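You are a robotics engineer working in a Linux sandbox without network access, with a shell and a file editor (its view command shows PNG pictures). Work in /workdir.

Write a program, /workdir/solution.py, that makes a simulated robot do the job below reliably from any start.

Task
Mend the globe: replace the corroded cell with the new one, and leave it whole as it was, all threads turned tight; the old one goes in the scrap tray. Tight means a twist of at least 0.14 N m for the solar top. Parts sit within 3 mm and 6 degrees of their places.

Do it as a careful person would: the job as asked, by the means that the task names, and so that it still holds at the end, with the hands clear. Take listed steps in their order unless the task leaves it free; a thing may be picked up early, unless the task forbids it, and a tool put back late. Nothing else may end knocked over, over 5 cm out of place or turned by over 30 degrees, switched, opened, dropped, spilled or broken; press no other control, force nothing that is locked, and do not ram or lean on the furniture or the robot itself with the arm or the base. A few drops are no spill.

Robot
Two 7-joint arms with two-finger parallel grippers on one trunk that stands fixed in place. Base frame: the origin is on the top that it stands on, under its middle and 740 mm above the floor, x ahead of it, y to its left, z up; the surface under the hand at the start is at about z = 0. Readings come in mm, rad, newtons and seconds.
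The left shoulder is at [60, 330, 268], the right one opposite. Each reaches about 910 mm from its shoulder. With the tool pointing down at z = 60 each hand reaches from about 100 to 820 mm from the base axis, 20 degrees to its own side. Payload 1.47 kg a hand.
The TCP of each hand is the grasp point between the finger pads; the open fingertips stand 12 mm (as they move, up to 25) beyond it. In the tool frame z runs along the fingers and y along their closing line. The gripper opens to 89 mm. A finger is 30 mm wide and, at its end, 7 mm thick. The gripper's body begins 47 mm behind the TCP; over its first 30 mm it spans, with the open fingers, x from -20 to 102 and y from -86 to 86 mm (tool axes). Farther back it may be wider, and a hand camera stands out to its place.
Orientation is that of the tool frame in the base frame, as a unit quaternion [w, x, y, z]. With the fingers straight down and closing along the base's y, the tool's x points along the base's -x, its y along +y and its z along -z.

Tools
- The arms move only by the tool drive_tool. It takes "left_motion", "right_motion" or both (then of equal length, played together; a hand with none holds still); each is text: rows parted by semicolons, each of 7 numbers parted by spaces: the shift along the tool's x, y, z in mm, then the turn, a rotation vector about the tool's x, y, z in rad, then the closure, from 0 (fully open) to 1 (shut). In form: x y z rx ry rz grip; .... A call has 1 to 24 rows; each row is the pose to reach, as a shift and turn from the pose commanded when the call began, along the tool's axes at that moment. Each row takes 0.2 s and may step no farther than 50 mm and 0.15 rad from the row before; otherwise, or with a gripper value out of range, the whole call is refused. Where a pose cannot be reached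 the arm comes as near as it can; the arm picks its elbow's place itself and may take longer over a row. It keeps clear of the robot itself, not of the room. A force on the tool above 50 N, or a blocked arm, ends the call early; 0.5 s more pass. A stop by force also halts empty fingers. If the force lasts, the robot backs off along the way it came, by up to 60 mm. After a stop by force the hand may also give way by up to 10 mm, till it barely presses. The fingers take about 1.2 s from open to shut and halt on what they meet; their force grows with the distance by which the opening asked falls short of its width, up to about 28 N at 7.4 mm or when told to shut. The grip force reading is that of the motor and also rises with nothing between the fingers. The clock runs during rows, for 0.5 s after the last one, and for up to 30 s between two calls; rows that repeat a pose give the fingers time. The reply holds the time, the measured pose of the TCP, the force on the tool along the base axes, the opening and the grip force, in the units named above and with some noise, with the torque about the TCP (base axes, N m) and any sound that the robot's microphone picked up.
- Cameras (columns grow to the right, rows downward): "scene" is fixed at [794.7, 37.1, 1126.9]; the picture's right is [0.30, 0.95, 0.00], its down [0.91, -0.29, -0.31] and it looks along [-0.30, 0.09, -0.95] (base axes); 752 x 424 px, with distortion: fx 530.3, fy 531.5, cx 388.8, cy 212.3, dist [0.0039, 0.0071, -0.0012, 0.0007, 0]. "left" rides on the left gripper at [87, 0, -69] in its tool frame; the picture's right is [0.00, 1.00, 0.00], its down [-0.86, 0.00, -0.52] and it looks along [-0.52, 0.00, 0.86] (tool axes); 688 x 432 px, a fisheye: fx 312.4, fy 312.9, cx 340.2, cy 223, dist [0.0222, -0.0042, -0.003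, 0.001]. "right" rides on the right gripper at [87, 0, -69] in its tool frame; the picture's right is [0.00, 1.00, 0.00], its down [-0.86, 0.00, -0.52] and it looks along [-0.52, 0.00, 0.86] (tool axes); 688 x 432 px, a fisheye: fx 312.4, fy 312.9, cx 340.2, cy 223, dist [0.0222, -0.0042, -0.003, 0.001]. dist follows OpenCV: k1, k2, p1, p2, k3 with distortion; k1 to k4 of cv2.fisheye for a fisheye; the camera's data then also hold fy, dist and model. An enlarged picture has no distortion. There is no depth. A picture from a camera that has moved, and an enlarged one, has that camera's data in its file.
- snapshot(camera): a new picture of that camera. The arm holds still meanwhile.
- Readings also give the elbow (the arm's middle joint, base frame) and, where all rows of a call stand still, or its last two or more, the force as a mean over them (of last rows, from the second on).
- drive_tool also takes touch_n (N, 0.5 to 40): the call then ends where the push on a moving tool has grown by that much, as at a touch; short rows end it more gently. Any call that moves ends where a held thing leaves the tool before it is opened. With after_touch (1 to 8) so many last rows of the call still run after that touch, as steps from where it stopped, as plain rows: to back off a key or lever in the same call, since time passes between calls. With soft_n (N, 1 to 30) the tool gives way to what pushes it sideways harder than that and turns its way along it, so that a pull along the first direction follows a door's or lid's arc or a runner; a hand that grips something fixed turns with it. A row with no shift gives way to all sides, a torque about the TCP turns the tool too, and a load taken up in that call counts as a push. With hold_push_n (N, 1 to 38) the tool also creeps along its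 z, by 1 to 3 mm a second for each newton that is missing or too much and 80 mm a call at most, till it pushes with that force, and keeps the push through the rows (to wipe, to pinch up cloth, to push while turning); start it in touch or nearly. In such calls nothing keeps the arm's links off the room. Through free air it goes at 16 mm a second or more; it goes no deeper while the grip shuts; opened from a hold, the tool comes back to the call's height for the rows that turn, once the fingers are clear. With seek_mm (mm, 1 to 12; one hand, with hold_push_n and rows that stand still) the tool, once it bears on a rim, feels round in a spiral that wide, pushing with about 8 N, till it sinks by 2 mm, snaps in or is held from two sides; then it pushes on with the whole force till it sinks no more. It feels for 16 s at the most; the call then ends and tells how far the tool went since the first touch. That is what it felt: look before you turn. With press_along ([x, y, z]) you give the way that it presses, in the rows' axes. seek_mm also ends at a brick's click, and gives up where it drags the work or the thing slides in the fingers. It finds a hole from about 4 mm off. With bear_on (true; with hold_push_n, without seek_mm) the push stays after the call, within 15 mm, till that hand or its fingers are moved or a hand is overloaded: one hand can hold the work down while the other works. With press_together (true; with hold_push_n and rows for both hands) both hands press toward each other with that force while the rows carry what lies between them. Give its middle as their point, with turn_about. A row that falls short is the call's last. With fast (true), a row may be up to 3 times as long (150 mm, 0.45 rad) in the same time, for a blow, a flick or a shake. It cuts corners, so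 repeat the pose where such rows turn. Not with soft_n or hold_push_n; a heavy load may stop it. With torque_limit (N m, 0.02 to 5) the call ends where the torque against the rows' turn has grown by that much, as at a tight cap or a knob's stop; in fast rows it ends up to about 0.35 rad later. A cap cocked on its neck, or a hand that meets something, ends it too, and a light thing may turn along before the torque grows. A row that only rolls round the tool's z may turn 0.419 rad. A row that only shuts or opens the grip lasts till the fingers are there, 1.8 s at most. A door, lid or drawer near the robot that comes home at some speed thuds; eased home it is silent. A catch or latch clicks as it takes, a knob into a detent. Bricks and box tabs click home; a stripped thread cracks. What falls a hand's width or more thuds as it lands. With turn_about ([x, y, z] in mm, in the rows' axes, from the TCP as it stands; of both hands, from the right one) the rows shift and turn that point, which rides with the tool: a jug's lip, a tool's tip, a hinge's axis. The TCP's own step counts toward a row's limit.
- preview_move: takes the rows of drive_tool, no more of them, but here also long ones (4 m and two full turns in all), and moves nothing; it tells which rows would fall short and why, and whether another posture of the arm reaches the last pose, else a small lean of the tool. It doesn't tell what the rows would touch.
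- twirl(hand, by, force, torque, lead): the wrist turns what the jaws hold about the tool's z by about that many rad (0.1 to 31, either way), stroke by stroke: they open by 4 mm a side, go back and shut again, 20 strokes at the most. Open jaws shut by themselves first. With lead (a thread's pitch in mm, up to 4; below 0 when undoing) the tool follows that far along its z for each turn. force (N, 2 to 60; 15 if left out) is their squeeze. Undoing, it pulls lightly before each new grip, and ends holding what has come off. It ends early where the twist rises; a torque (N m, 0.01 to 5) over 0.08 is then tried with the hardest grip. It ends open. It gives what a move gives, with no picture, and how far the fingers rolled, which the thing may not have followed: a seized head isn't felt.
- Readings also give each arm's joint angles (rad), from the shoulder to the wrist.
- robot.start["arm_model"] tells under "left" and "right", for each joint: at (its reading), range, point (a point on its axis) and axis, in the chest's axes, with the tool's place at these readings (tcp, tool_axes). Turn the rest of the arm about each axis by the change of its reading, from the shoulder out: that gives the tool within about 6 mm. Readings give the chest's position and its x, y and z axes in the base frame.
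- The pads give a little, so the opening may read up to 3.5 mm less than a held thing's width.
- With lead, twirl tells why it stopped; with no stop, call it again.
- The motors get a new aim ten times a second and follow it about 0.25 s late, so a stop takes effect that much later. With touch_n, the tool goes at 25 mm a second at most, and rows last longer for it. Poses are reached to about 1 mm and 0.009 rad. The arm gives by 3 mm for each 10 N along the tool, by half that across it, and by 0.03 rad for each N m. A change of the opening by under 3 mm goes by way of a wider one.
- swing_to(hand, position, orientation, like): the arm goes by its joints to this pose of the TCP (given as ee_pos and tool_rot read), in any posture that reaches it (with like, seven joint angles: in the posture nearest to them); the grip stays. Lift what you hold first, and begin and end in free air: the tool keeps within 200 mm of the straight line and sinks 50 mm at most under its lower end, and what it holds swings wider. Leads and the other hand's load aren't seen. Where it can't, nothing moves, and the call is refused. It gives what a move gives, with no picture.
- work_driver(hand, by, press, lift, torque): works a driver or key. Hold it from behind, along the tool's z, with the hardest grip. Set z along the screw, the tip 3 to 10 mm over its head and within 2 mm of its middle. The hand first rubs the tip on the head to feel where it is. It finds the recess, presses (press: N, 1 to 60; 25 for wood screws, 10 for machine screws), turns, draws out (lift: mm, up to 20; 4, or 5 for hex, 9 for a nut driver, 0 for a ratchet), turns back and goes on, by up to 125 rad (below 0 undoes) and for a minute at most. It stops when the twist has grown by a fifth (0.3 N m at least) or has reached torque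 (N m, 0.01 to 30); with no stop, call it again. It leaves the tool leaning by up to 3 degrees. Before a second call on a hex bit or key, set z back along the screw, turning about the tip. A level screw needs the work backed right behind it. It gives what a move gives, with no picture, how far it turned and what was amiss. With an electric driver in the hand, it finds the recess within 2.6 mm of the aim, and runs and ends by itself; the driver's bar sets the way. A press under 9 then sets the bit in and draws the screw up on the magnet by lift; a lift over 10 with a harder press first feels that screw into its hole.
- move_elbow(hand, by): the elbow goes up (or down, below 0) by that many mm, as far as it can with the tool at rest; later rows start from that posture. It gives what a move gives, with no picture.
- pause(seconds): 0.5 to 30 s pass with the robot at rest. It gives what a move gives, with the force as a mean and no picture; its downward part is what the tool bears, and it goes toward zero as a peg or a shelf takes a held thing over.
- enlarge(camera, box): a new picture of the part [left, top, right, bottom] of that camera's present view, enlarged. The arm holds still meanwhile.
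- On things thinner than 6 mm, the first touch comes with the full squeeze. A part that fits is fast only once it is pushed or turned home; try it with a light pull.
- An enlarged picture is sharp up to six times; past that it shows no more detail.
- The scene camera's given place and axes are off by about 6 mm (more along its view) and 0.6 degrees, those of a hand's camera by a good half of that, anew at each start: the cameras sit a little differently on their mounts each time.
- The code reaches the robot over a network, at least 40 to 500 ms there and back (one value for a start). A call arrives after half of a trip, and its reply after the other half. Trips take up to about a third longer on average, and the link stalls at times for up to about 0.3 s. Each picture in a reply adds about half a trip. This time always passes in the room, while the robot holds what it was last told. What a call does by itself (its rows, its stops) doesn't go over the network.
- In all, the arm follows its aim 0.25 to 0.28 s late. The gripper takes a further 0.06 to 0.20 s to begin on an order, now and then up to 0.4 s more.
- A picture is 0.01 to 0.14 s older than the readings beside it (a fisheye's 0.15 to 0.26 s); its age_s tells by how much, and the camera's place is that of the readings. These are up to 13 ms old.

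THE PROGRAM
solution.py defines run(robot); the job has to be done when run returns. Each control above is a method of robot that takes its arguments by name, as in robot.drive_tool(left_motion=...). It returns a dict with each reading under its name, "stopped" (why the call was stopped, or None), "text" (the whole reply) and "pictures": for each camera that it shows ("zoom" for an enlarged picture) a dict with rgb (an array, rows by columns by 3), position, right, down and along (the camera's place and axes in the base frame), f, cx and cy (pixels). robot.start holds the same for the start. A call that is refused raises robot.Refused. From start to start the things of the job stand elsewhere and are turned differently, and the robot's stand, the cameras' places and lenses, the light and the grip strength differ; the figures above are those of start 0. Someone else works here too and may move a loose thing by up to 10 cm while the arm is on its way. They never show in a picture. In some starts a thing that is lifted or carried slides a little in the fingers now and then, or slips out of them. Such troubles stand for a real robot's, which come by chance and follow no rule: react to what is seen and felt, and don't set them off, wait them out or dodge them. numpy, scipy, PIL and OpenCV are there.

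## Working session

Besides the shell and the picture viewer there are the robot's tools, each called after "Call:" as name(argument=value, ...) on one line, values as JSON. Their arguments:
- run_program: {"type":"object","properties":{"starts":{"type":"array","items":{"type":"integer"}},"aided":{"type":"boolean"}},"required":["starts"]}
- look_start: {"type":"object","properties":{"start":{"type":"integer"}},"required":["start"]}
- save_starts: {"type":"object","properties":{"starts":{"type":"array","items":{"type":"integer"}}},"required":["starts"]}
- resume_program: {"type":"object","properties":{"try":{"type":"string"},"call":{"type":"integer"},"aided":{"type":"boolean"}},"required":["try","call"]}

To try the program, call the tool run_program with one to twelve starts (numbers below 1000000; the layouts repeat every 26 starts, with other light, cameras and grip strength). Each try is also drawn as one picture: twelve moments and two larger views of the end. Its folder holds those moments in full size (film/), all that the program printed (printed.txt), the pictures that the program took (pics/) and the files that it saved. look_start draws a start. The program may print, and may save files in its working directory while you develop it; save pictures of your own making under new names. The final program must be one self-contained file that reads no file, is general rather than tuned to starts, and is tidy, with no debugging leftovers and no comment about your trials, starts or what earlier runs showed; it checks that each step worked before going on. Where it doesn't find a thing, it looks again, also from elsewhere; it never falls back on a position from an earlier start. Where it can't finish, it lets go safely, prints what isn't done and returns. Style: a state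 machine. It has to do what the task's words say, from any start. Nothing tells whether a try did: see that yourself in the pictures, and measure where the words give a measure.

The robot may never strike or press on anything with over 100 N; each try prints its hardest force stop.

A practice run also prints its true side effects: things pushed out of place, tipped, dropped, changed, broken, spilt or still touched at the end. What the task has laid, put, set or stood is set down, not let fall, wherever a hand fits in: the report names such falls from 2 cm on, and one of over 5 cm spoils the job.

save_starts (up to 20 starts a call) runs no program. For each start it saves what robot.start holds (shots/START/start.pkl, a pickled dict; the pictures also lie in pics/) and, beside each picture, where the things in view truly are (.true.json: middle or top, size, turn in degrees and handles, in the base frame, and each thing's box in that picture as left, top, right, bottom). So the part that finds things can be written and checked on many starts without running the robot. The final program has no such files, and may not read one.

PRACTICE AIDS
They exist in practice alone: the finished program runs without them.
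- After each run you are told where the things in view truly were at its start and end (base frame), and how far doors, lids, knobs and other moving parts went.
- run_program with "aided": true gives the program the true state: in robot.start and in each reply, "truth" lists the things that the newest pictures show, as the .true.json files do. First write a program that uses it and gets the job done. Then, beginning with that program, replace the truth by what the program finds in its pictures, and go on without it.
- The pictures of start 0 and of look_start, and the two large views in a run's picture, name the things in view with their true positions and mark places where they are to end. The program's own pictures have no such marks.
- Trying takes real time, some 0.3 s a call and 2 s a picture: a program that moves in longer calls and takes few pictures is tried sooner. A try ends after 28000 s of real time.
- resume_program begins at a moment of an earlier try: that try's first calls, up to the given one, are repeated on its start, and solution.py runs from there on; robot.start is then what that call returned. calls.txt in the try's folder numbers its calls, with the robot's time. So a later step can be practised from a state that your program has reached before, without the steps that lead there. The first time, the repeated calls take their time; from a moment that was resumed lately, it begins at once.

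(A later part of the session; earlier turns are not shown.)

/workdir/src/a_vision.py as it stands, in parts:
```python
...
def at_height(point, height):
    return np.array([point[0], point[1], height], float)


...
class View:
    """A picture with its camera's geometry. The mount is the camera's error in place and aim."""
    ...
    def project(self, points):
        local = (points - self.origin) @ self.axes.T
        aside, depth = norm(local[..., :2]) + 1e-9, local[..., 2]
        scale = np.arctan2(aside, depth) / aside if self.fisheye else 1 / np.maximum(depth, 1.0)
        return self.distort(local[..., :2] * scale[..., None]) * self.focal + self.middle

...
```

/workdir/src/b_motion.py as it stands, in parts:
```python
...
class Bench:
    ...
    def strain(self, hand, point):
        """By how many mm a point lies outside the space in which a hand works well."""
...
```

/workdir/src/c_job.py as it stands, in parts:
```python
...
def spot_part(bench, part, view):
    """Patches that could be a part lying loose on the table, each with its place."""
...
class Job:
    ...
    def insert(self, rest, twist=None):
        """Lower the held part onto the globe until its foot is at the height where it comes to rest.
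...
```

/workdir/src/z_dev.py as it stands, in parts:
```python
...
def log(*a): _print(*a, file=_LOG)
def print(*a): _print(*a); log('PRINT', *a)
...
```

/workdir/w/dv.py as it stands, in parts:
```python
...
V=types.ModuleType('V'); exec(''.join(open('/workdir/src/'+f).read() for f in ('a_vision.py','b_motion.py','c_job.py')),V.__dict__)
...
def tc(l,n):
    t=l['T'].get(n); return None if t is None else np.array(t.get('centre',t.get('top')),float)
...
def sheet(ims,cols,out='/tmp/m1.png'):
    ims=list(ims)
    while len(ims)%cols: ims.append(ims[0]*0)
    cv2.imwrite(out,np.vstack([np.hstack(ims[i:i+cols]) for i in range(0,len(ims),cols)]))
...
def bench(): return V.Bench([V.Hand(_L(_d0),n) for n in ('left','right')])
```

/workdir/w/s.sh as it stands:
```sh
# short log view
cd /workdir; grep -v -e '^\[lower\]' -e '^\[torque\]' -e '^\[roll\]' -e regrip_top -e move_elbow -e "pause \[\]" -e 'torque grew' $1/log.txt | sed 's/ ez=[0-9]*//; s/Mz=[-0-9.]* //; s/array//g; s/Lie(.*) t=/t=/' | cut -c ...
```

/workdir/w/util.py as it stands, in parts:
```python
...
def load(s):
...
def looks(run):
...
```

Call:
run_program(starts=[52,54,55,57,59,61], aided=true)

```text
start 52: the program ran to its end; ended at 725 s after 431 calls; force stops 0; side effects: none; picture: runs/024_start52/film.png
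truly, at the start (base frame, mm): globe lantern middle [304.0, 105.0, 72.0], turned 70.0 degrees; new cell middle [600.0, 191.0, 25.0], turned 35.0 degrees; solar top middle [304.0, 105.0, 156.0], turned 70.0 degrees; scrap tray top [212.0, -86.0, 4.0], turned 68.0 degrees; scrap tray middle [212.0, -86.0, 14.0], turned 68.0 degrees; cell board middle [427.0, 244.0, 12.0], turned 76.0 degrees
truly, at the end (base frame, mm): globe lantern middle [304.0, 105.0, 72.0], turned 71.0 degrees; contact cap middle [304.0, 105.0, 157.0], turned 34.0 degrees; solar top middle [318.0, -160.0, 29.0], turned 153.0 degrees; corroded cell middle [211.0, -87.0, 29.0], turned 67.0 degrees; scrap tray top [212.0, -86.0, 4.0], turned 68.0 degrees; cell board middle [427.0, 244.0, 12.0], turned 76.0 degrees; scrap tray middle [212.0, -86.0, 14.0], turned 68.0 degrees; globe lantern leaflet middle [428.0, 511.0, 133.0], turned 46.0 degrees
scrap_old_cell: the corroded cell slipped out of the hand
press_on_cap: the contact cap slipped out of the hand
put_on_top: the solar top slipped out of the hand
put_on_top: the solar top slipped out of the hand
put_on_top: the left arm did not get where it was sent
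put_on_top: the left arm did not get where it was sent
put_on_top: the left arm did not get where it was sent
inspect: the left arm did not get where it was sent
put_on_top: the left arm did not get where it was sent
inspect: the left arm did not get where it was sent
Not finished: the solar top is not screwed tight

start 54: the program ran to its end; ended at 423 s after 251 calls; force stops 0; side effects: globe dead was dropped, not set down; picture: runs/024_start54/film.png
truly, at the start (base frame, mm): globe lantern middle [454.0, 111.0, 72.0], turned 61.0 degrees; new cell middle [315.0, 222.0, 25.0], turned 38.0 degrees; solar top middle [454.0, 111.0, 156.0], turned 61.0 degrees; scrap tray top [191.0, 26.0, 4.0], turned 37.0 degrees; scrap tray middle [191.0, 26.0, 14.0], turned 37.0 degrees
truly, at the end (base frame, mm): globe lantern middle [454.0, 109.0, 72.0], turned 63.0 degrees; new cell middle [315.0, 222.0, 25.0], turned 38.0 degrees; contact cap middle [601.0, 481.0, 13.0], turned 106.0 degrees; solar top middle [383.0, -80.0, 22.0], turned 18.0 degrees; corroded cell middle [238.0, 29.0, 13.0], turned 75.0 degrees; scrap tray top [194.0, 23.0, 4.0], turned 37.0 degrees; cell board middle [533.0, 311.0, 12.0], turned 29.0 degrees; scrap tray middle [194.0, 23.0, 14.0], turned 37.0 degrees
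pull_off_cap: the contact cap slipped out of the hand
scrap_old_cell: the corroded cell slipped out of the hand
scrap_old_cell: the corroded cell slipped out of the hand
scrap_old_cell: the hand met something on its way down to the corroded cell
scrap_old_cell: the hand met something on its way down to the corroded cell
scrap_old_cell: the hand met something on its way down to the corroded cell
scrap_old_cell: the hand met something on its way down to the corroded cell
Not finished: the corroded cell is not in the scrap tray; the new cell is not in place under its cap; the solar top is not screwed tight

start 55: the program ran to its end; ended at 624 s after 401 calls; force stops 0; side effects: none; picture: runs/024_start55/film.png
truly, at the start (base frame, mm): globe lantern middle [307.0, -13.0, 72.0], turned 33.0 degrees; new cell middle [176.0, 88.0, 25.0], turned -97.0 degrees; solar top middle [307.0, -13.0, 156.0], turned 33.0 degrees; scrap tray top [105.0, -108.0, 4.0], turned 63.0 degrees; cell board middle [424.0, 138.0, 12.0], turned 45.0 degrees; globe lantern leaflet middle [377.0, 407.0, 133.0], turned 45.0 degrees
truly, at the end (base frame, mm): globe lantern middle [308.0, -12.0, 72.0], turned 34.0 degrees; new cell middle [308.0, -11.0, 139.0], turned -43.0 degrees; contact cap middle [308.0, -12.0, 157.0], turned -23.0 degrees; solar top middle [308.0, -12.0, 156.0], turned -20.0 degrees; corroded cell middle [106.0, -109.0, 29.0], turned 46.0 degrees; scrap tray top [105.0, -108.0, 4.0], turned 63.0 degrees; globe lantern leaflet middle [377.0, 407.0, 133.0], turned 45.0 degrees
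put_in_new_cell: the new cell slipped out of the hand
put_on_top: the solar top slipped out of the hand
The globe is mended: new cell in, cap clicked home, top tight, old cell in the tray.

start 57: the program ran to its end; ended at 572 s after 346 calls; force stops 0; side effects: none; picture: runs/024_start57/film.png
truly, at the start (base frame, mm): globe lantern middle [359.0, 51.0, 72.0], turned 21.0 degrees; new cell middle [403.0, 214.0, 25.0], turned 83.0 degrees; solar top middle [359.0, 51.0, 156.0], turned 21.0 degrees; scrap tray top [171.0, -63.0, 4.0], turned 50.0 degrees; globe lantern leaflet middle [384.0, 474.0, 133.0], turned 46.0 degrees; cell board middle [504.0, 232.0, 12.0], turned 39.0 degrees
truly, at the end (base frame, mm): globe lantern middle [360.0, 51.0, 72.0], turned 22.0 degrees; new cell middle [360.0, 51.0, 139.0], turned 121.0 degrees; solar top middle [360.0, 51.0, 156.0], turned -32.0 degrees; corroded cell middle [173.0, -62.0, 29.0], turned -5.0 degrees; scrap tray top [171.0, -63.0, 4.0], turned 50.0 degrees; globe lantern leaflet middle [384.0, 474.0, 133.0], turned 46.0 degrees
take_off_top: the solar top slipped out of the hand
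pull_off_cap: the contact cap slipped out of the hand
The globe is mended: new cell in, cap clicked home, top tight, old cell in the tray.

start 59: the program ran to its end; ended at 804 s after 458 calls; force stops 0; side effects: none; picture: runs/024_start59/film.png
truly, at the start (base frame, mm): globe lantern middle [245.0, -48.0, 72.0], turned -43.0 degrees; new cell middle [228.0, -190.0, 25.0], turned 167.0 degrees; solar top middle [245.0, -48.0, 156.0], turned -43.0 degrees; scrap tray top [181.0, 169.0, 4.0], turned -107.0 degrees; globe lantern leaflet middle [442.0, -434.0, 133.0], turned -88.0 degrees; cell board middle [201.0, -343.0, 12.0], turned -74.0 degrees; scrap tray middle [181.0, 169.0, 14.0], turned -107.0 degrees
truly, at the end (base frame, mm): globe lantern middle [245.0, -49.0, 72.0], turned -43.0 degrees; solar top middle [245.0, -49.0, 156.0], turned -74.0 degrees; corroded cell middle [184.0, 163.0, 13.0], turned 105.0 degrees; scrap tray top [183.0, 163.0, 4.0], turned -107.0 degrees; globe lantern leaflet middle [442.0, -434.0, 133.0], turned -88.0 degrees; cell board middle [201.0, -343.0, 12.0], turned -74.0 degrees
pull_off_cap: the contact cap slipped out of the hand
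scrap_old_cell: the corroded cell slipped out of the hand
The globe is mended: new cell in, cap clicked home, top tight, old cell in the tray.

start 61: the program ran to its end; ended at 600 s after 392 calls; force stops 0; side effects: none; picture: runs/024_start61/film.png
truly, at the start (base frame, mm): globe lantern middle [376.0, 150.0, 72.0], turned 45.0 degrees; new cell middle [502.0, 25.0, 25.0], turned 157.0 degrees; solar top middle [376.0, 150.0, 156.0], turned 45.0 degrees; scrap tray top [245.0, -39.0, 4.0], turned 61.0 degrees; scrap tray middle [245.0, -39.0, 14.0], turned 61.0 degrees; globe lantern leaflet middle [474.0, 509.0, 133.0], turned 30.0 degrees; cell board middle [565.0, 205.0, 12.0], turned 37.0 degrees
truly, at the end (base frame, mm): globe lantern middle [376.0, 150.0, 72.0], turned 45.0 degrees; solar top middle [376.0, 150.0, 156.0], turned -18.0 degrees; corroded cell middle [244.0, -37.0, 29.0], turned 12.0 degrees; scrap tray top [245.0, -39.0, 4.0], turned 61.0 degrees; globe lantern leaflet middle [474.0, 509.0, 133.0], turned 30.0 degrees
put_in_new_cell: the new cell slipped out of the hand
put_on_top: the solar top slipped out of the hand
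The globe is mended: new cell in, cap clicked home, top tight, old cell in the tray.
```

```bash
cd /workdir && sh w/s.sh runs/024_start52 230 | sed -n '/DROP/,$p' | grep -v -e '^\[inspect' -e calibrate
```

```text
DROP contact cap [ 388.8 -140.7   81.8]
PRINT press_on_cap: the contact cap slipped out of the hand
[recover] -> None t=428.9 l p=[ 387.9 -141.2  142.4] b=-0.00 F=[ 0.5 -0.3  0.7] w=26.9 
[examine] contact cap [ 387.91 -140.72   13.  ] -> t=448.3 l p=[ 392.1 -141.2   81.6] b=0.00 F=[-0.6 -0.9 -0.1] w=88.5 ERR contact cap [-0.62  2.14  0.  ] (([ 391.38, -139.86,   13.  ]), ([0., 0., 1.])) tilt=0
[close_on] contact cap [ 391.38 -139.86   27.  ] -> None t=463.1 l p=[ 391.2 -140.    27.2] b=0.00 F=[ 0.6 -0.3  0.3] w=32.9 
   held contact cap [-0.  0. 27.] true [ 2.3   0.15 26.79] tilt 0
    > 492.3 drive_tool ['the left tool went since the first touch: [-2.2, 1.5, -16.9]', 'stopped in row 4 (left hand): it sank and bears again, or is held from two sides; the commanded pose is now the measured one']
[insert] 145.0 -> None t=496.0 l p=[302.9 107.  172.1] b=0.01 F=[-0.6 -0.7  0.1] w=32.9 
    > 498.2 drive_tool ['heard: snap']
[examine] solar top [470. -10.  22.] -> t=518.7 l p=[466.6  -9.4  82.2] b=0.01 F=[-0.5  0.8  0.2] w=88.6 ERR solar top [0.17 0.91 0.  ] (([469.17,  -9.09,  22.  ]), ([0., 0., 1.])) tilt=0
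[close_on] solar top [469.17  -9.09  28.  ] -> None t=531.2 l p=[468.1  -9.4  28.3] b=0.01 F=[-0.8 -0.1  0.1] w=58.0 
DROP solar top [402.6  18.3 299.9]
    > 538.4 drive_tool ['heard: thud']
PRINT put_on_top: the solar top slipped out of the hand
[recover] -> None t=545.1 l p=[402.9  17.2 300. ] b=0.83 F=[ 0.1 -0.2  0.2] w=26.7 
[examine] solar top [397.9   19.71  22.  ] -> t=563.0 l p=[403.2  20.6  83.1] b=0.12 F=[ 0.3 -0.1  0.3] w=88.6 ERR solar top [-0.23  1.33  0.  ] (([403.77,  19.33,  22.  ]), ([0., 0., 1.])) tilt=0
[close_on] solar top [403.77  19.33  28.  ] -> None t=579.0 l p=[404.   19.   28.6] b=0.12 F=[-0.5 -0.1  0.6] w=57.4 
    > 583.9 drive_tool ['heard: thud', 'stopped in row 8 (left hand): the held thing left the tool; the commanded pose is now the measured one']
PRINT put_on_top: the solar top slipped out of the hand
[recover] -> None t=588.6 l p=[401.6  19.7 299.8] b=0.19 F=[-0.2 -0.4  0.5] w=26.7 
    > 601.0 drive_tool ["left hand out of reach, approached as far as the arm can: row 14 (row 14: the arm would meet the robot's body; short by 9.0 mm and 0.07 rad)"]
PRINT put_on_top: the left arm did not get where it was sent
[recover] -> None t=605.3 l p=[ 32.9  83.3 280.4] b=-0.53 F=[-0.6 -0.1 -0.2] w=88.9 
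    > 620.2 drive_tool ["left hand out of reach, approached as far as the arm can: row 18 (row 18: the arm would meet the robot's body; short by 31.0 mm and 0.122 rad)"]
PRINT put_on_top: the left arm did not get where it was sent
[recover] -> None t=624.6 l p=[ -0.  -84.5 280.4] b=-0.56 F=[-0.5 -0.3  0. ] w=88.5 
    > 637.5 drive_tool ["left hand out of reach, approached as far as the arm can: row 17 (row 17: the arm would meet the robot's body; short by 11.0 mm and 0.07 rad)"]
PRINT put_on_top: the left arm did not get where it was sent
[recover] -> None t=641.9 l p=[ 20.5  99.4 279.5] b=-0.58 F=[ 0.3  1.1 -0.7] w=88.9 
    > 645.0 drive_tool ["left hand out of reach, approached as far as the arm can: row 10 (row 10: the arm would meet the robot's body; short by 19.0 mm and 0.105 rad)"]
PRINT inspect: the left arm did not get where it was sent
[recover] -> None t=649.2 l p=[181.5  80.8 280.5] b=-0.22 F=[-0.2 -0.9  0.5] w=88.7 
[survey] -> inspect t=668.3 l p=[390.3  52.7 368.4] b=0.00 F=[ 0.6  0.3 -0.3] w=88.5 ERR globe lantern [11.6   3.53] leaf=[493.   443.2    0.82] boxes={'scrap tray': ([210.34, -87.23,   1.18]), 'cell board': ([427.64, 244.01,   1.
    > 684.2 drive_tool ["left hand out of reach, approached as far as the arm can: row 17 (row 17: the arm would meet the robot's body; short by 11.0 mm and 0.07 rad)"]
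PRINT put_on_top: the left arm did not get where it was sent
[recover] -> None t=688.6 l p=[ 24.6  97.2 281.1] b=-0.59 F=[-0.6 -0.4 -0.4] w=88.7 
    > 691.6 drive_tool ["left hand out of reach, approached as far as the arm can: row 9 (row 9: the arm would meet the robot's body; short by 22.0 mm and 0.122 rad)"]
PRINT inspect: the left arm did not get where it was sent
[recover] -> None t=696.0 l p=[174.9  81.2 281.6] b=-0.32 F=[-0.4 -0.4  0.4] w=88.3 
[survey] -> inspect t=714.2 l p=[392.6  54.7 372.9] b=-0.00 F=[-0.3  0.4 -0.6] w=88.3 ERR globe lantern [12.04  2.88] leaf=[493.   443.2    0.82] boxes={'scrap tray': ([210.09, -86.86,   1.18]), 'cell board': ([427.42, 243.97,   1
PRINT Not finished: the solar top is not screwed tight
END 724.9 cpu 53.372001236
```

```bash
cd /workdir && sh w/s.sh runs/024_start54 230 | sed -n '/DROP/,$p' | grep -v -e '^\[inspect' -e calibrate
```

```text
DROP contact cap [599.2 481.2 145. ]
    > 197.8 drive_tool ['heard: thud']
PRINT pull_off_cap: the contact cap slipped out of the hand
[recover] -> None t=204.7 l p=[599.8 480.3 205.1] b=1.35 F=[-0.5  0.1  0.1] w=26.9 
[close_on] corroded cell [455.19 109.06 171.  ] -> None t=233.1 l p=[454.9 109.  170.6] b=1.33 F=[-0.6  0.   0.6] w=18.3 
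    > 235.5 drive_tool ['stopped in row 7 (left hand): the held thing left the tool; the commanded pose is now the measured one']
PRINT scrap_old_cell: the corroded cell slipped out of the hand
[recover] -> None t=240.6 l p=[454.6 107.3 280.6] b=1.34 F=[ 0.1  0.9 -0.1] w=26.8 
[close_on] corroded cell [454.93 108.84 171.  ] -> None t=264.0 l p=[455.4 108.6 171. ] b=0.13 F=[ 0.9 -0.3  0.5] w=18.2 
DROP corroded cell [258.2  24.7 349.5]
    > 270.8 drive_tool ['heard: thud']
PRINT scrap_old_cell: the corroded cell slipped out of the hand
[recover] -> None t=277.0 l p=[258.7  24.6 349.6] b=0.12 F=[ 0.  -0.3  1. ] w=26.7 
[examine] corroded cell [231.57  32.12  25.  ] -> t=296.5 l p=[234.6  30.5 111.1] b=0.00 F=[-0.4  0.2 -0.4] w=88.4 ERR corroded cell [ 0.87 -0.47 -4.  ] (([236.87,  31.53,   9.  ]), ([-0.97,  0.26,  0.  ])) tilt=90
PRINT scrap_old_cell: the hand met something on its way down to the corroded cell
[recover] -> None t=314.9 l p=[236.9  30.9 111. ] b=0.78 F=[ 0.2 -0.2  0.5] w=71.6 
[examine] corroded cell [236.87  31.53   9.  ] -> t=334.0 l p=[239.4  26.7 110.2] b=0.61 F=[-0.8  0.5  0.8] w=88.6 ERR corroded cell [ 1.16 -0.13 -4.  ] (([237.16,  30.87,   9.  ]), ([ 0.96, -0.26,  0.  ])) tilt=90
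PRINT scrap_old_cell: the hand met something on its way down to the corroded cell
[recover] -> None t=351.4 l p=[236.6  30.6 111.7] b=0.77 F=[-0.1  0.2  0. ] w=70.6 
[examine] corroded cell [237.16  30.87   9.  ] -> t=370.1 l p=[240.7  27.  110.6] b=0.73 F=[-0.7  0.1 -0.3] w=88.3 ERR corroded cell [ 0.63  0.22 -4.  ] (([237.63,  30.22,   9.  ]), ([ 0.96, -0.26,  0.  ])) tilt=90
PRINT scrap_old_cell: the hand met something on its way down to the corroded cell
[recover] -> None t=385.1 l p=[236.5  31.3 110.5] b=0.76 F=[ 0.5 -0.9 -0.3] w=71.5 
[examine] corroded cell [237.63  30.22   9.  ] -> t=403.6 l p=[241.5  25.1 112.7] b=0.73 F=[ 0.  -0.4 -1. ] w=88.9 ERR corroded cell [ 0.72 -0.49 -4.  ] (([238.72,  28.51,   9.  ]), ([ 0.97, -0.26,  0.  ])) tilt=90
PRINT scrap_old_cell: the hand met something on its way down to the corroded cell
[recover] -> None t=417.1 l p=[239.2  29.5 110.2] b=0.77 F=[-0.3 -0.7  0.1] w=71.5 
PRINT Not finished: the corroded cell is not in the scrap tray; the new cell is not in place under its cap; the solar top is not screwed tight
END 422.3 cpu 28.162385668
```

```bash
cd /workdir && for s in 55 57 59 61; do echo == $s; sh w/s.sh runs/024_start$s 230 | sed -n '/DROP/,$p' | grep -e DROP -e PRINT -e examine -e fallen -e heard -e set_down; done
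```

```text
== 55
DROP new cell [176.8  87.8 111.5]
PRINT put_in_new_cell: the new cell slipped out of the hand
[examine] new cell [173.    92.56  25.  ] -> t=329.2 l p=[174.6  90.3 113. ] b=-0.73 F=[-0.1 -0.1 -0.5] w=88.6 ERR new cell [0.4  0.84 0.  ] (([176.4 ,  88.84,  25.  ]), ([0., 0., 1.])) tilt=0
[examine] contact cap [ 340. -210.   13.] -> t=389.4 r p=[ 337.2 -209.2   81.7] b=0.61 F=[-0.4  0.3  0.3] w=88.8 ERR contact cap [-0.71  0.2   0.  ] (([ 338.29, -209.8 ,   13.  ]), ([0., 0., 1.])) tilt=0
    > 426.4 drive_tool ['heard: snap']
[examine] solar top [510. -20.  22.] -> t=445.9 r p=[514.6 -18.1  82.4] b=0.37 F=[ 0.   0.5 -0.4] w=88.8 ERR solar top [-0.06  1.13  0.  ] (([509.94, -17.87,  22.  ]), ([0., 0., 1.])) tilt=0
DROP solar top [510.5 -18.7  83.5]
PRINT put_on_top: the solar top slipped out of the hand
[examine] solar top [512.29 -21.07  22.  ] -> t=483.6 r p=[509.8 -19.1  81.5] b=0.12 F=[-0.6 -0.6 -0.3] w=89.0 ERR solar top [-0.26  0.79  0.  ] (([509.74, -18.21,  22.  ]), ([0., 0., 1.])) tilt=0
PRINT The globe is mended: new cell in, cap clicked home, top tight, old cell in the tray.
== 57
DROP solar top [ 321.1 -200.7  299.5]
    > 152.4 drive_tool ['heard: thud']
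PRINT take_off_top: the solar top slipped out of the hand
    > 181.4 drive_tool ['heard: pop']
DROP contact cap [511.3  -8.6 301.1]
    > 192.4 drive_tool ['heard: thud']
PRINT pull_off_cap: the contact cap slipped out of the hand
[set_down] [171.48 -63.89   4.  ] -> None t=247.5 r p=[172.6 -63.6 120.4] b=0.61 F=[ 0.4  0.2 -0.5] w=44.8 
[examine] new cell [399.06 210.51  25.  ] -> t=266.4 r p=[402.5 210.5 112.5] b=-0.49 F=[ 0.7  0.4 -0.1] w=88.5 ERR new cell [-0.31 -1.44  0.  ] (([402.69, 212.56,  25.  ]), ([0., 0., 1.])) tilt=0
[examine] contact cap [444.46 -71.1   13.  ] -> t=326.2 r p=[468.3 -46.9  76.3] b=0.13 F=[ 0.5 -0.8 -1.6] w=88.7 ERR contact cap [-0.42 -0.15  0.  ] (([443.58, -68.15,  17.  ]), ([0.74, 0.67, 0.  ])) tilt=88
[pick_up_fallen] contact cap Lie(middle=([443.58, -68.15,  17.  ]), axis=([0.74, 0.67, 0.  ])) [0.0, -0.47] -> True t=341.6 r p=[452.9 -58.6  86.3] b=0.12 F=[0.1 0.  0.1] w=33.9 
[set_down] [ 440. -120.    0.] 1.1007963267948966 -> None t=357.2 r p=[ 442. -121.   87.] b=1.51 F=[-0.8 -0.9  0.1] w=62.0 
[examine] contact cap [ 440. -120.   13.] -> t=370.3 r p=[ 434.4 -108.4   81.3] b=0.74 F=[-0.4  0.3  0.4] w=88.8 ERR contact cap [ 0.14 -1.38  0.  ] (([ 435.14, -108.38,   13.  ]), ([0., 0., 1.])) tilt=0
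    > 422.0 drive_tool ['heard: snap']
[examine] solar top [ 321.92 -188.3    22.  ] -> t=443.4 r p=[ 322.2 -203.8   84.6] b=0.36 F=[ 0.1 -0.2  0.5] w=89.0 ERR solar top [-0.23 -1.01  0.  ] (([ 320.77, -204.01,   22.  ]), ([0., 0., 1.])) tilt=0
PRINT The globe is mended: new cell in, cap clicked home, top tight, old cell in the tray.
== 59
DROP contact cap [450.1 199.9 106.9]
PRINT pull_off_cap: the contact cap slipped out of the hand
DROP corroded cell [265.1  14.9 349.2]
    > 249.6 drive_tool ['heard: thud, thud']
PRINT scrap_old_cell: the corroded cell slipped out of the hand
[examine] corroded cell [296.95 210.31  25.  ] -> t=275.4 l p=[302.1 207.1 112.9] b=-0.00 F=[-0.9  0.3 -0.2] w=88.3 ERR corroded cell [-0.87  3.27  0.  ] (([300.13, 213.27,   9.  ]), ([0.21, 0.98, 0.  ])) tilt=90
[pick_up_fallen] corroded cell Lie(middle=([300.13, 213.27,   9.  ]), axis=([0.21, 0.98, 0.  ])) [0.0] -> False t=299.7 l p=[299.9 212.8  84.7] b=-1.32 F=[ 0.7  0.1 -0.5] w=17.8 
[set_down] [181.19 169.63   4.  ] -> None t=325.3 l p=[181.4 169.1  92.1] b=1.20 F=[-0.5  0.   0. ] w=44.5 
[examine] corroded cell [181.19 169.63  29.  ] -> t=364.6 l p=[183.  166.5 112.4] b=0.12 F=[ 0.  -0.7  0.7] w=88.1 ERR corroded cell [-1.32  0.63 -4.  ] (([182.68, 170.63,   9.  ]), ([-0.96, -0.27,  0.  ])) tilt=90
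[pick_up_fallen] corroded cell Lie(middle=([182.68, 170.63,   9.  ]), axis=([-0.96, -0.27,  0.  ])) [0.0] -> False t=381.0 l p=[182.3 171.4  83.3] b=1.19 F=[ 0.2 -0.3 -0.5] w=17.4 
[set_down] [180.46 169.49   4.  ] -> None t=397.3 l p=[180.7 168.9  89.7] b=1.20 F=[ 0.4 -0.6 -0.5] w=44.3 
[examine] corroded cell [180.46 169.49  29.  ] -> t=419.8 l p=[182.8 166.2 112.4] b=0.48 F=[-0.6  0.3  0.5] w=88.7 ERR corroded cell [-1.29  0.65 -4.  ] (([180.71, 169.65,   9.  ]), ([0.96, 0.27, 0.  ])) tilt=90
[pick_up_fallen] corroded cell Lie(middle=([180.71, 169.65,   9.  ]), axis=([0.96, 0.27, 0.  ])) [0.0] -> False t=440.7 l p=[180.6 170.3  84.3] b=1.21 F=[-1.1  0.1 -0.6] w=17.3 
[set_down] [182.73 163.21   4.  ] -> None t=458.6 l p=[183.3 163.5  93.6] b=1.20 F=[0.6 0.1 0.6] w=44.8 
[examine] new cell [ 227.63 -183.17   25.  ] -> t=519.6 r p=[ 224.4 -189.8  111.3] b=-2.20 F=[ 0.1  0.6 -0.2] w=88.6 ERR new cell [0.28 0.97 0.  ] (([ 228.28, -189.03,   25.  ]), ([0., 0., 1.])) tilt=0
[examine] contact cap [457.37 519.1   13.  ] -> None t=585.3 l p=[456.7 519.  142.8] b=-0.80 F=[-0.9 -0.4  0.2] w=88.7  None tilt=0
[examine] contact cap [451.15 195.24  13.  ] -> t=600.0 l p=[449.4 199.   82. ] b=0.00 F=[ 0.9  0.1 -0.2] w=88.7 ERR contact cap [0.31 0.52 0.  ] (([449.31, 199.52,  13.  ]), ([0., 0., 1.])) tilt=0
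    > 635.7 drive_tool ['heard: snap']
[examine] solar top [460.  40.  22.] -> t=657.1 l p=[463.3  41.5  83.6] b=-0.01 F=[ 0.1 -0.2 -0.5] w=88.6 ERR solar top [0.33 0.47 0.  ] (([460.33,  41.47,  22.  ]), ([0., 0., 1.])) tilt=0
PRINT The globe is mended: new cell in, cap clicked home, top tight, old cell in the tray.
== 61
DROP new cell [451.   73.8 350.1]
    > 275.3 drive_tool ['heard: thud']
PRINT put_in_new_cell: the new cell slipped out of the hand
[examine] new cell [456.48  71.14  25.  ] -> t=296.7 l p=[449.   72.3 113.5] b=-0.12 F=[ 0.5 -0.1  0.1] w=88.8 ERR new cell [-1.65  0.83  0.  ] (([450.35,  72.83,  25.  ]), ([0., 0., 1.])) tilt=0
[examine] contact cap [500. 310.  13.] -> t=347.2 l p=[499.  307.8  82.7] b=-0.73 F=[0.7 0.6 0.3] w=88.5 ERR contact cap [-0.92  0.25  0.  ] (([498.08, 309.25,  13.  ]), ([0., 0., 1.])) tilt=0
    > 400.2 drive_tool ['heard: snap']
[examine] solar top [ 420. -100.   22.] -> t=428.8 l p=[515.8 -95.1  82.2] b=-0.00 F=[-1.  0.  1.] w=89.0 ERR solar top [-0.25  0.85  0.  ] (([516.75, -95.15,  22.  ]), ([0., 0., 1.])) tilt=0
DROP solar top [516.8 -95.7  83. ]
PRINT put_on_top: the solar top slipped out of the hand
[examine] solar top [517.28 -96.86  22.  ] -> t=467.2 l p=[517.6 -95.7  83.3] b=0.00 F=[ 0.2 -0.9 -0.1] w=88.5 ERR solar top [-0.24  0.42  0.  ] (([516.76, -95.58,  22.  ]), ([0., 0., 1.])) tilt=0
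PRINT The globe is mended: new cell in, cap clicked home, top tight, old cell in the tray.
```

```bash
cd /workdir && cat > w/t_spot.py <<'EOF'
import sys; sys.path.insert(0,'w')
from dv import *
import re
def setup(run):
    b=bench(); s=[l for l in open(run+'/log.txt') if l.startswith('[survey]')][0]
    b.leaflet=np.array(re.search(r'leaf=\[(.*?)\]',s).group(1).split(),float)
    s=[l for l in open(run+'/log.txt') if l.startswith('[inspect]')][0]
    b.globe=np.r_[np.array(re.search(r' g=\[(.*?)\]',s).group(1).split(),float),0]
    return b
if __name__=='__main__':
    run,pn,t0,t1=sys.argv[1],sys.argv[2],float(sys.argv[3]),float(sys.argv[4]); part=getattr(V,pn); b=setup(run); ims=[]
    for l in looks(run):
        if t0<=l['time']<=t1:
            v=V.View(l['pic'],l['mount']); im=cv2.resize(l['pic']['rgb'][:,:,::-1],None,fx=1,fy=1).copy(); f=V.spot_part(b,part,v)
            for p,o in f: cv2.polylines(im,[o.astype(np.int32)],True,(0,255,0),1)
            t=tc(l,part.name)
            if t is not None: cv2.circle(im,tuple(int(x) for x in v.project(t)),22,(255,0,255),1)
            print(l['time'],l['cam'],l['who'][-3:],[p.round()[:2] for p,_ in f],'true',t)
            cv2.putText(im,f"{l['time']} {l['cam']}",(5,20),0,.6,(0,255,255)); ims.append(cv2.resize(im,(688,410)))
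    sheet(ims[:6],2)
EOF
python w/t_spot.py runs/024_start52 TOP 585 670
```

```text
593.8 left ['view_globe', 'look', 'look'] [] true [ 318. -160.   29.]
593.8 scene ['run', 'inspect', 'look'] [array([-53., 138.]), array([348., 821.]), array([ 333., -167.]), array([350., 131.])] true [ 318. -160.   29.]
613.6 left ['view_globe', 'look', 'look'] [] true [ 318. -160.   29.]
631.5 left ['view_globe', 'look', 'look'] [] true [ 318. -160.   29.]
655.1 scene ['run', 'survey', 'look'] [array([356., 829.]), array([ 335., -165.]), array([350., 130.])] true [ 318. -160.   29.]
656.7 left ['survey', 'look', 'look'] [] true [ 318. -160.   29.]
658.2 right ['survey', 'look', 'look'] [array([ 315., -157.])] true [ 318. -160.   29.]
668.3 left ['further_views', 'look', 'look'] [array([ 297., -159.])] true [ 318. -160.   29.]
668.3 scene ['survey', 'further_views', 'look'] [array([350., 133.])] true [ 318. -160.   29.]
```

View /tmp/m1.png

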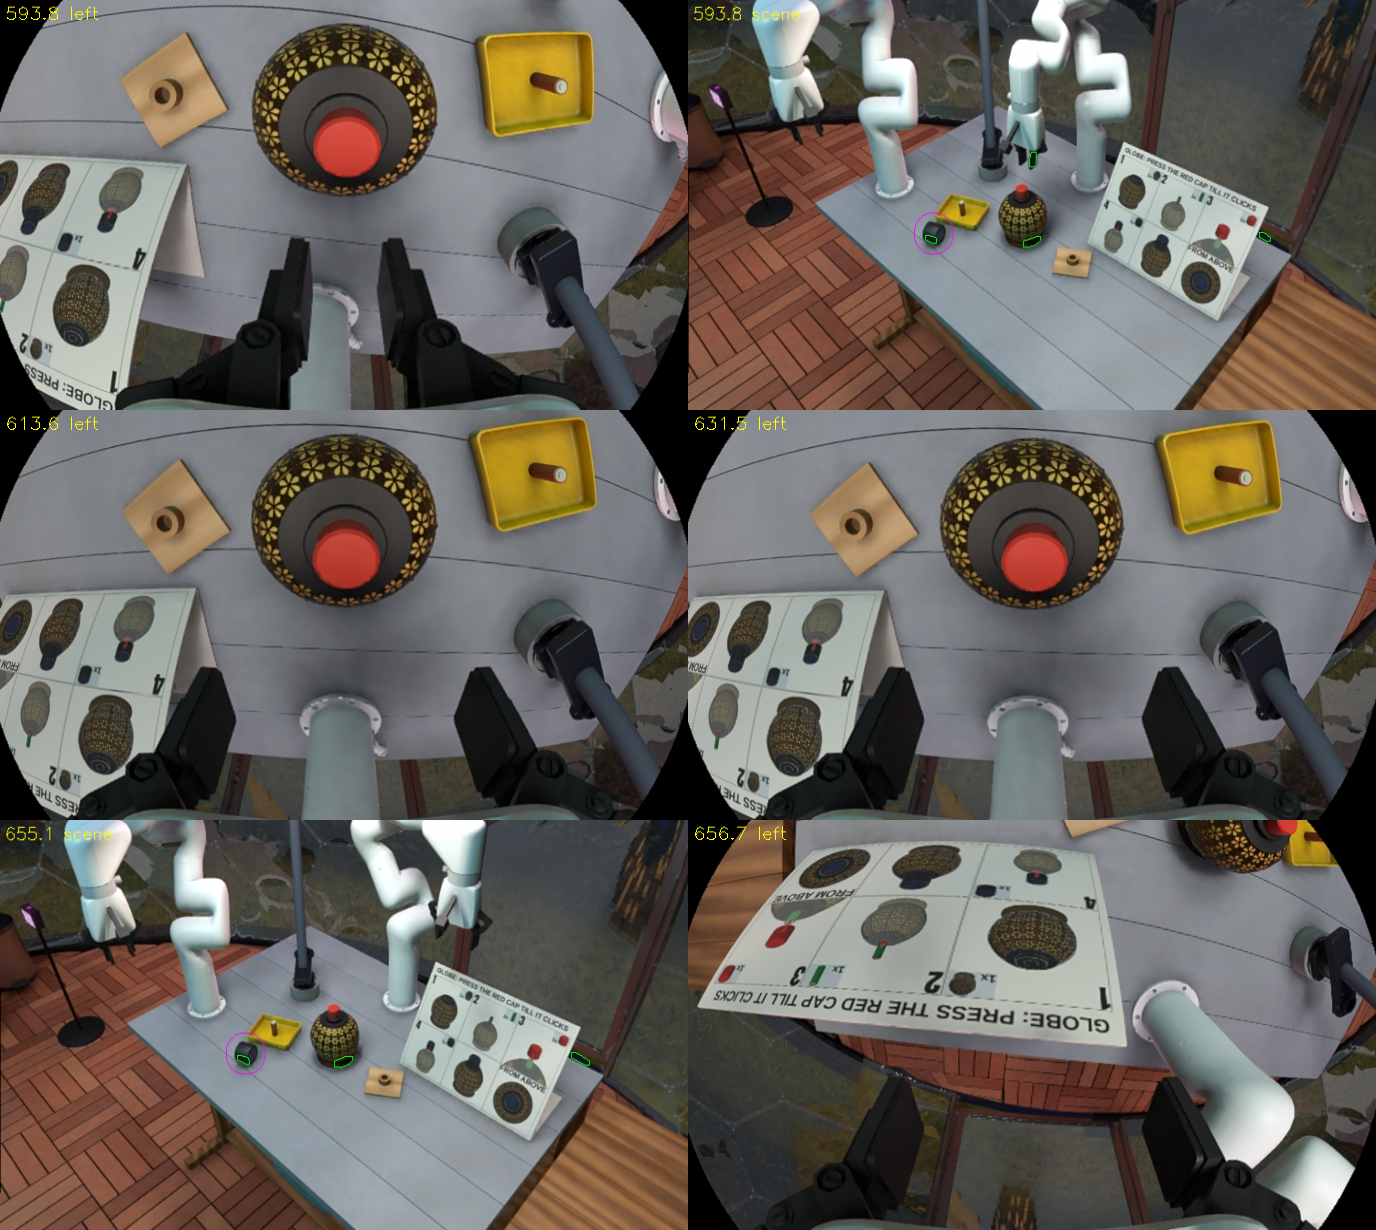

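```bash
cd /workdir && python w/t_spot.py runs/024_start59 OLD_CELL 325 365
```

```text
326.7 left ['scrap_old_cell', 'look', 'look'] [array([245.,  23.]), array([121., 203.])] true [184. 170.  13.]
332.7 left ['view_globe', 'look', 'look'] [array([186., 165.])] true [184. 170.  13.]
342.2 left ['examine', 'look', 'look'] [array([186., 168.])] true [184. 170.  13.]
347.9 left ['examine', 'look', 'look'] [array([246.,  22.]), array([123.,  65.])] true [184. 170.  13.]
354.0 left ['examine', 'look', 'look'] [array([183., 164.])] true [184. 170.  13.]
358.8 left ['examine', 'look', 'look'] [array([183., 167.])] true [184. 170.  13.]
364.6 left ['examine', 'look', 'look'] [array([186., 167.]), array([ 66., 157.]), array([197., 297.])] true [184. 170.  13.]
```

View /tmp/m1.png

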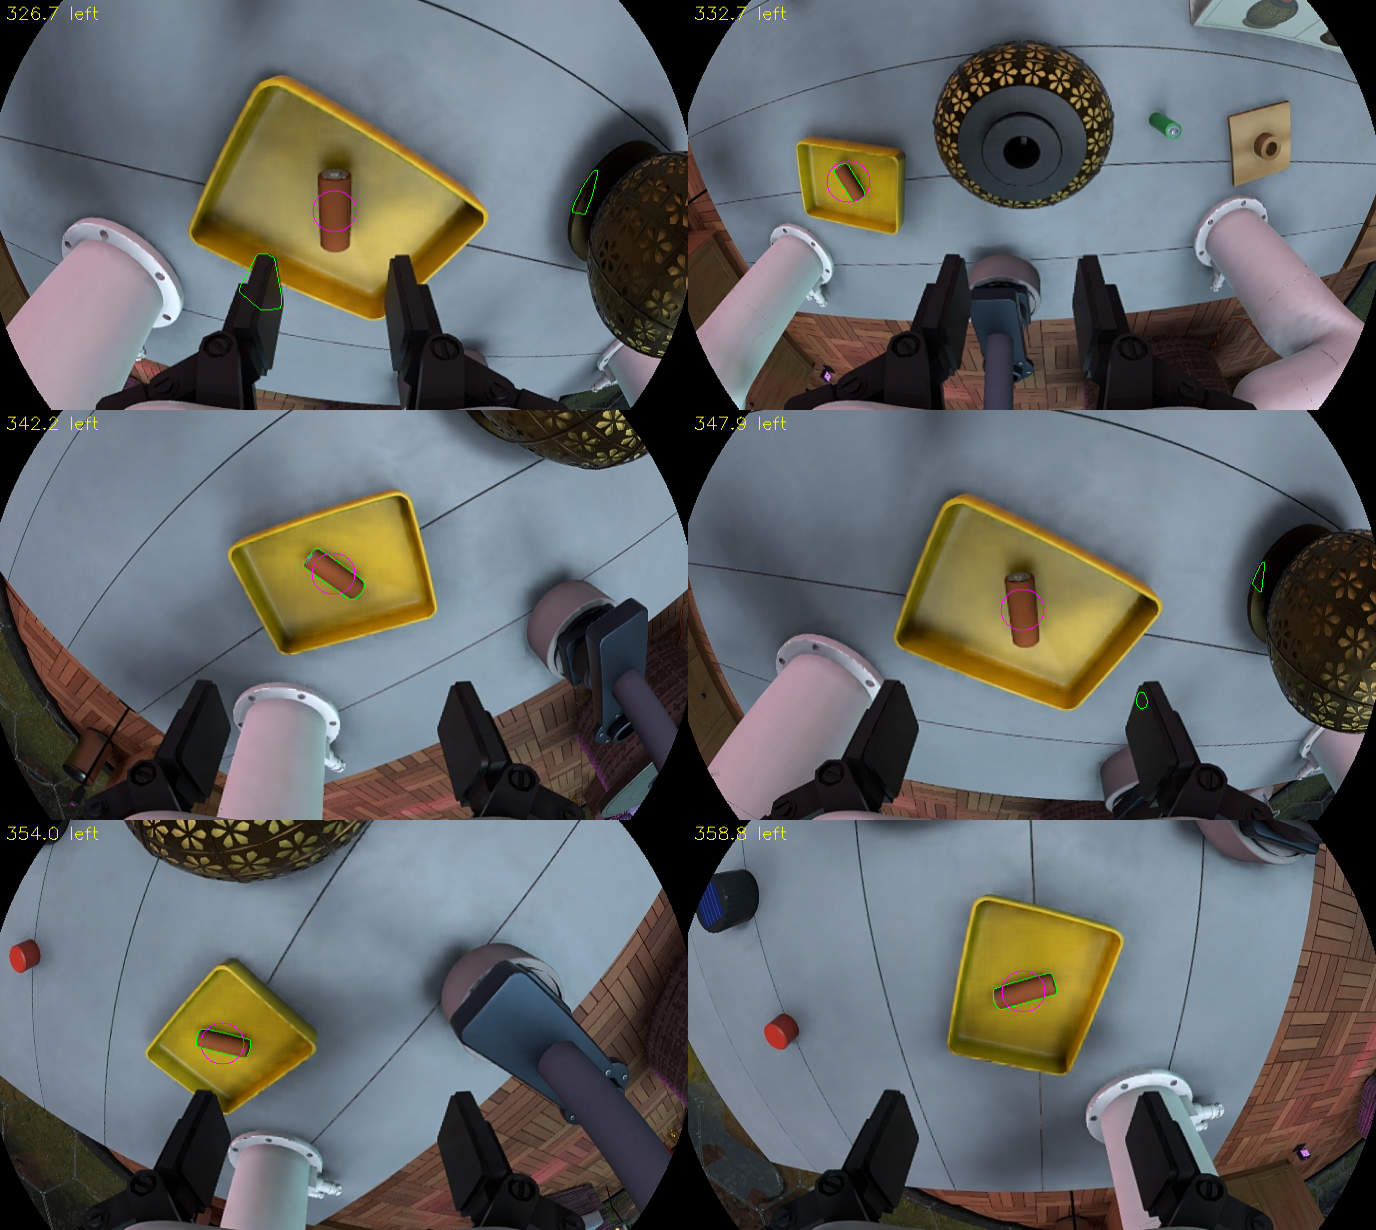

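```bash
cd /workdir && python - <<'EOF'
import sys; sys.path.insert(0,'w')
from dv import *
b=bench()
for s in range(26):
    d,T=load(s)
    print(s, *[f"{n.split()[-1]}={T[n]['c'][:2].astype(int)} {[int(b.strain(h,V.at_height(T[n]['c'],z))) for h in b.hands]}" for n,z in (('globe lantern',250),('scrap tray',100),('new cell',112),('cell board',60)) if n in T])
EOF
```

```text
0 lantern=[304 105] [0, 0] tray=[212 -86] [22, 0] cell=[600 191] [0, 56] board=[427 244] [0, 0]
1 lantern=[256 100] [0, 7] tray=[143 -63] [35, 0] cell=[358 215] [0, 0] board=[471 239] [0, 2]
2 lantern=[454 111] [0, 0] tray=[191  26] [0, 0] cell=[315 222] [0, 33] board=[533 311] [0, 96]
3 lantern=[307 -13] [0, 0] tray=[ 105 -108] [130, 0] cell=[176  88] [0, 41] board=[424 138] [0, 0]
4 lantern=[354  65] [0, 0] tray=[148 -64] [30, 0] cell=[441 323] [0, 61] board=[464 214] [0, 0]
5 lantern=[359  51] [0, 0] tray=[171 -63] [20, 0] cell=[403 214] [0, 0]
6 lantern=[ 116 -129] [141, 0] tray=[224 172] [0, 82] cell=[  12 -141] [243, 0] board=[ 180 -270] [185, 50]
7 lantern=[245 -48] [0, 0] tray=[181 169] [0, 108] cell=[ 228 -190] [91, 0] board=[ 201 -343] [174, 43]
8 lantern=[160 -26] [0, 0] tray=[231 217] [0, 105] cell=[ 197 -219] [133, 8] board=[ 231 -218] [105, 0]
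9 lantern=[376 150] [0, 0] tray=[245 -39] [0, 0] cell=[502  25] [0, 0] board=[565 204] [0, 35]
10 lantern=[336  95] [0, 0] tray=[246 -89] [5, 0] cell=[464  37] [0, 0] board=[506 239] [0, 23]
11 lantern=[486  36] [0, 0] tray=[254 -57] [0, 0] cell=[428 194] [0, 0] board=[559 209] [0, 34]
12 lantern=[284  69] [0, 0] tray=[129 -61] [50, 0] cell=[411 195] [0, 0] board=[423 239] [0, 0]
13 lantern=[317  28] [0, 0] tray=[137 -38] [13, 0] cell=[189 117] [0, 60] board=[491 260] [0, 30]
14 lantern=[155 153] [0, 119] tray=[116 -87] [95, 0] cell=[317 116] [0, 0] board=[407 194] [0, 0]
15 lantern=[176 -41] [0, 0] tray=[192 140] [0, 78] cell=[ 289 -136] [9, 0] board=[ 204 -283] [158, 33]
16 lantern=[479 -53] [0, 0] tray=[259 -34] [0, 0] cell=[600  81] [0, 0]
17 lantern=[267  -1] [0, 0] tray=[  99 -114] [143, 0] cell=[441 143] [0, 0] board=[398 162] [0, 0]
18 lantern=[453 -30] [0, 0] tray=[226 -74] [4, 0] cell=[617 125] [0, 24] board=[543 254] [0, 58]
19 lantern=[358 172] [0, 0] tray=[229 -24] [0, 0] cell=[415  22] [0, 0]
20 lantern=[312  44] [0, 0] tray=[144 -76] [49, 0] cell=[350 186] [0, 0] board=[507 204] [0, 0]
21 lantern=[ 508 -190] [28, 0] tray=[277 -27] [0, 0] cell=[561 -28] [0, 0]
22 lantern=[442  32] [0, 0] tray=[ 240 -113] [28, 0] cell=[627 -70] [0, 0]
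23 lantern=[328  92] [0, 0] tray=[108 -95] [113, 0] cell=[527 142] [0, 0] board=[456 215] [0, 0]
24 lantern=[486  16] [0, 0] tray=[276 -88] [0, 0] cell=[ 705 -102] [81, 0]
25 lantern=[246  41] [0, 0] tray=[  84 -124] [169, 0] cell=[386 193] [0, 0] board=[387 231] [0, 0]
```

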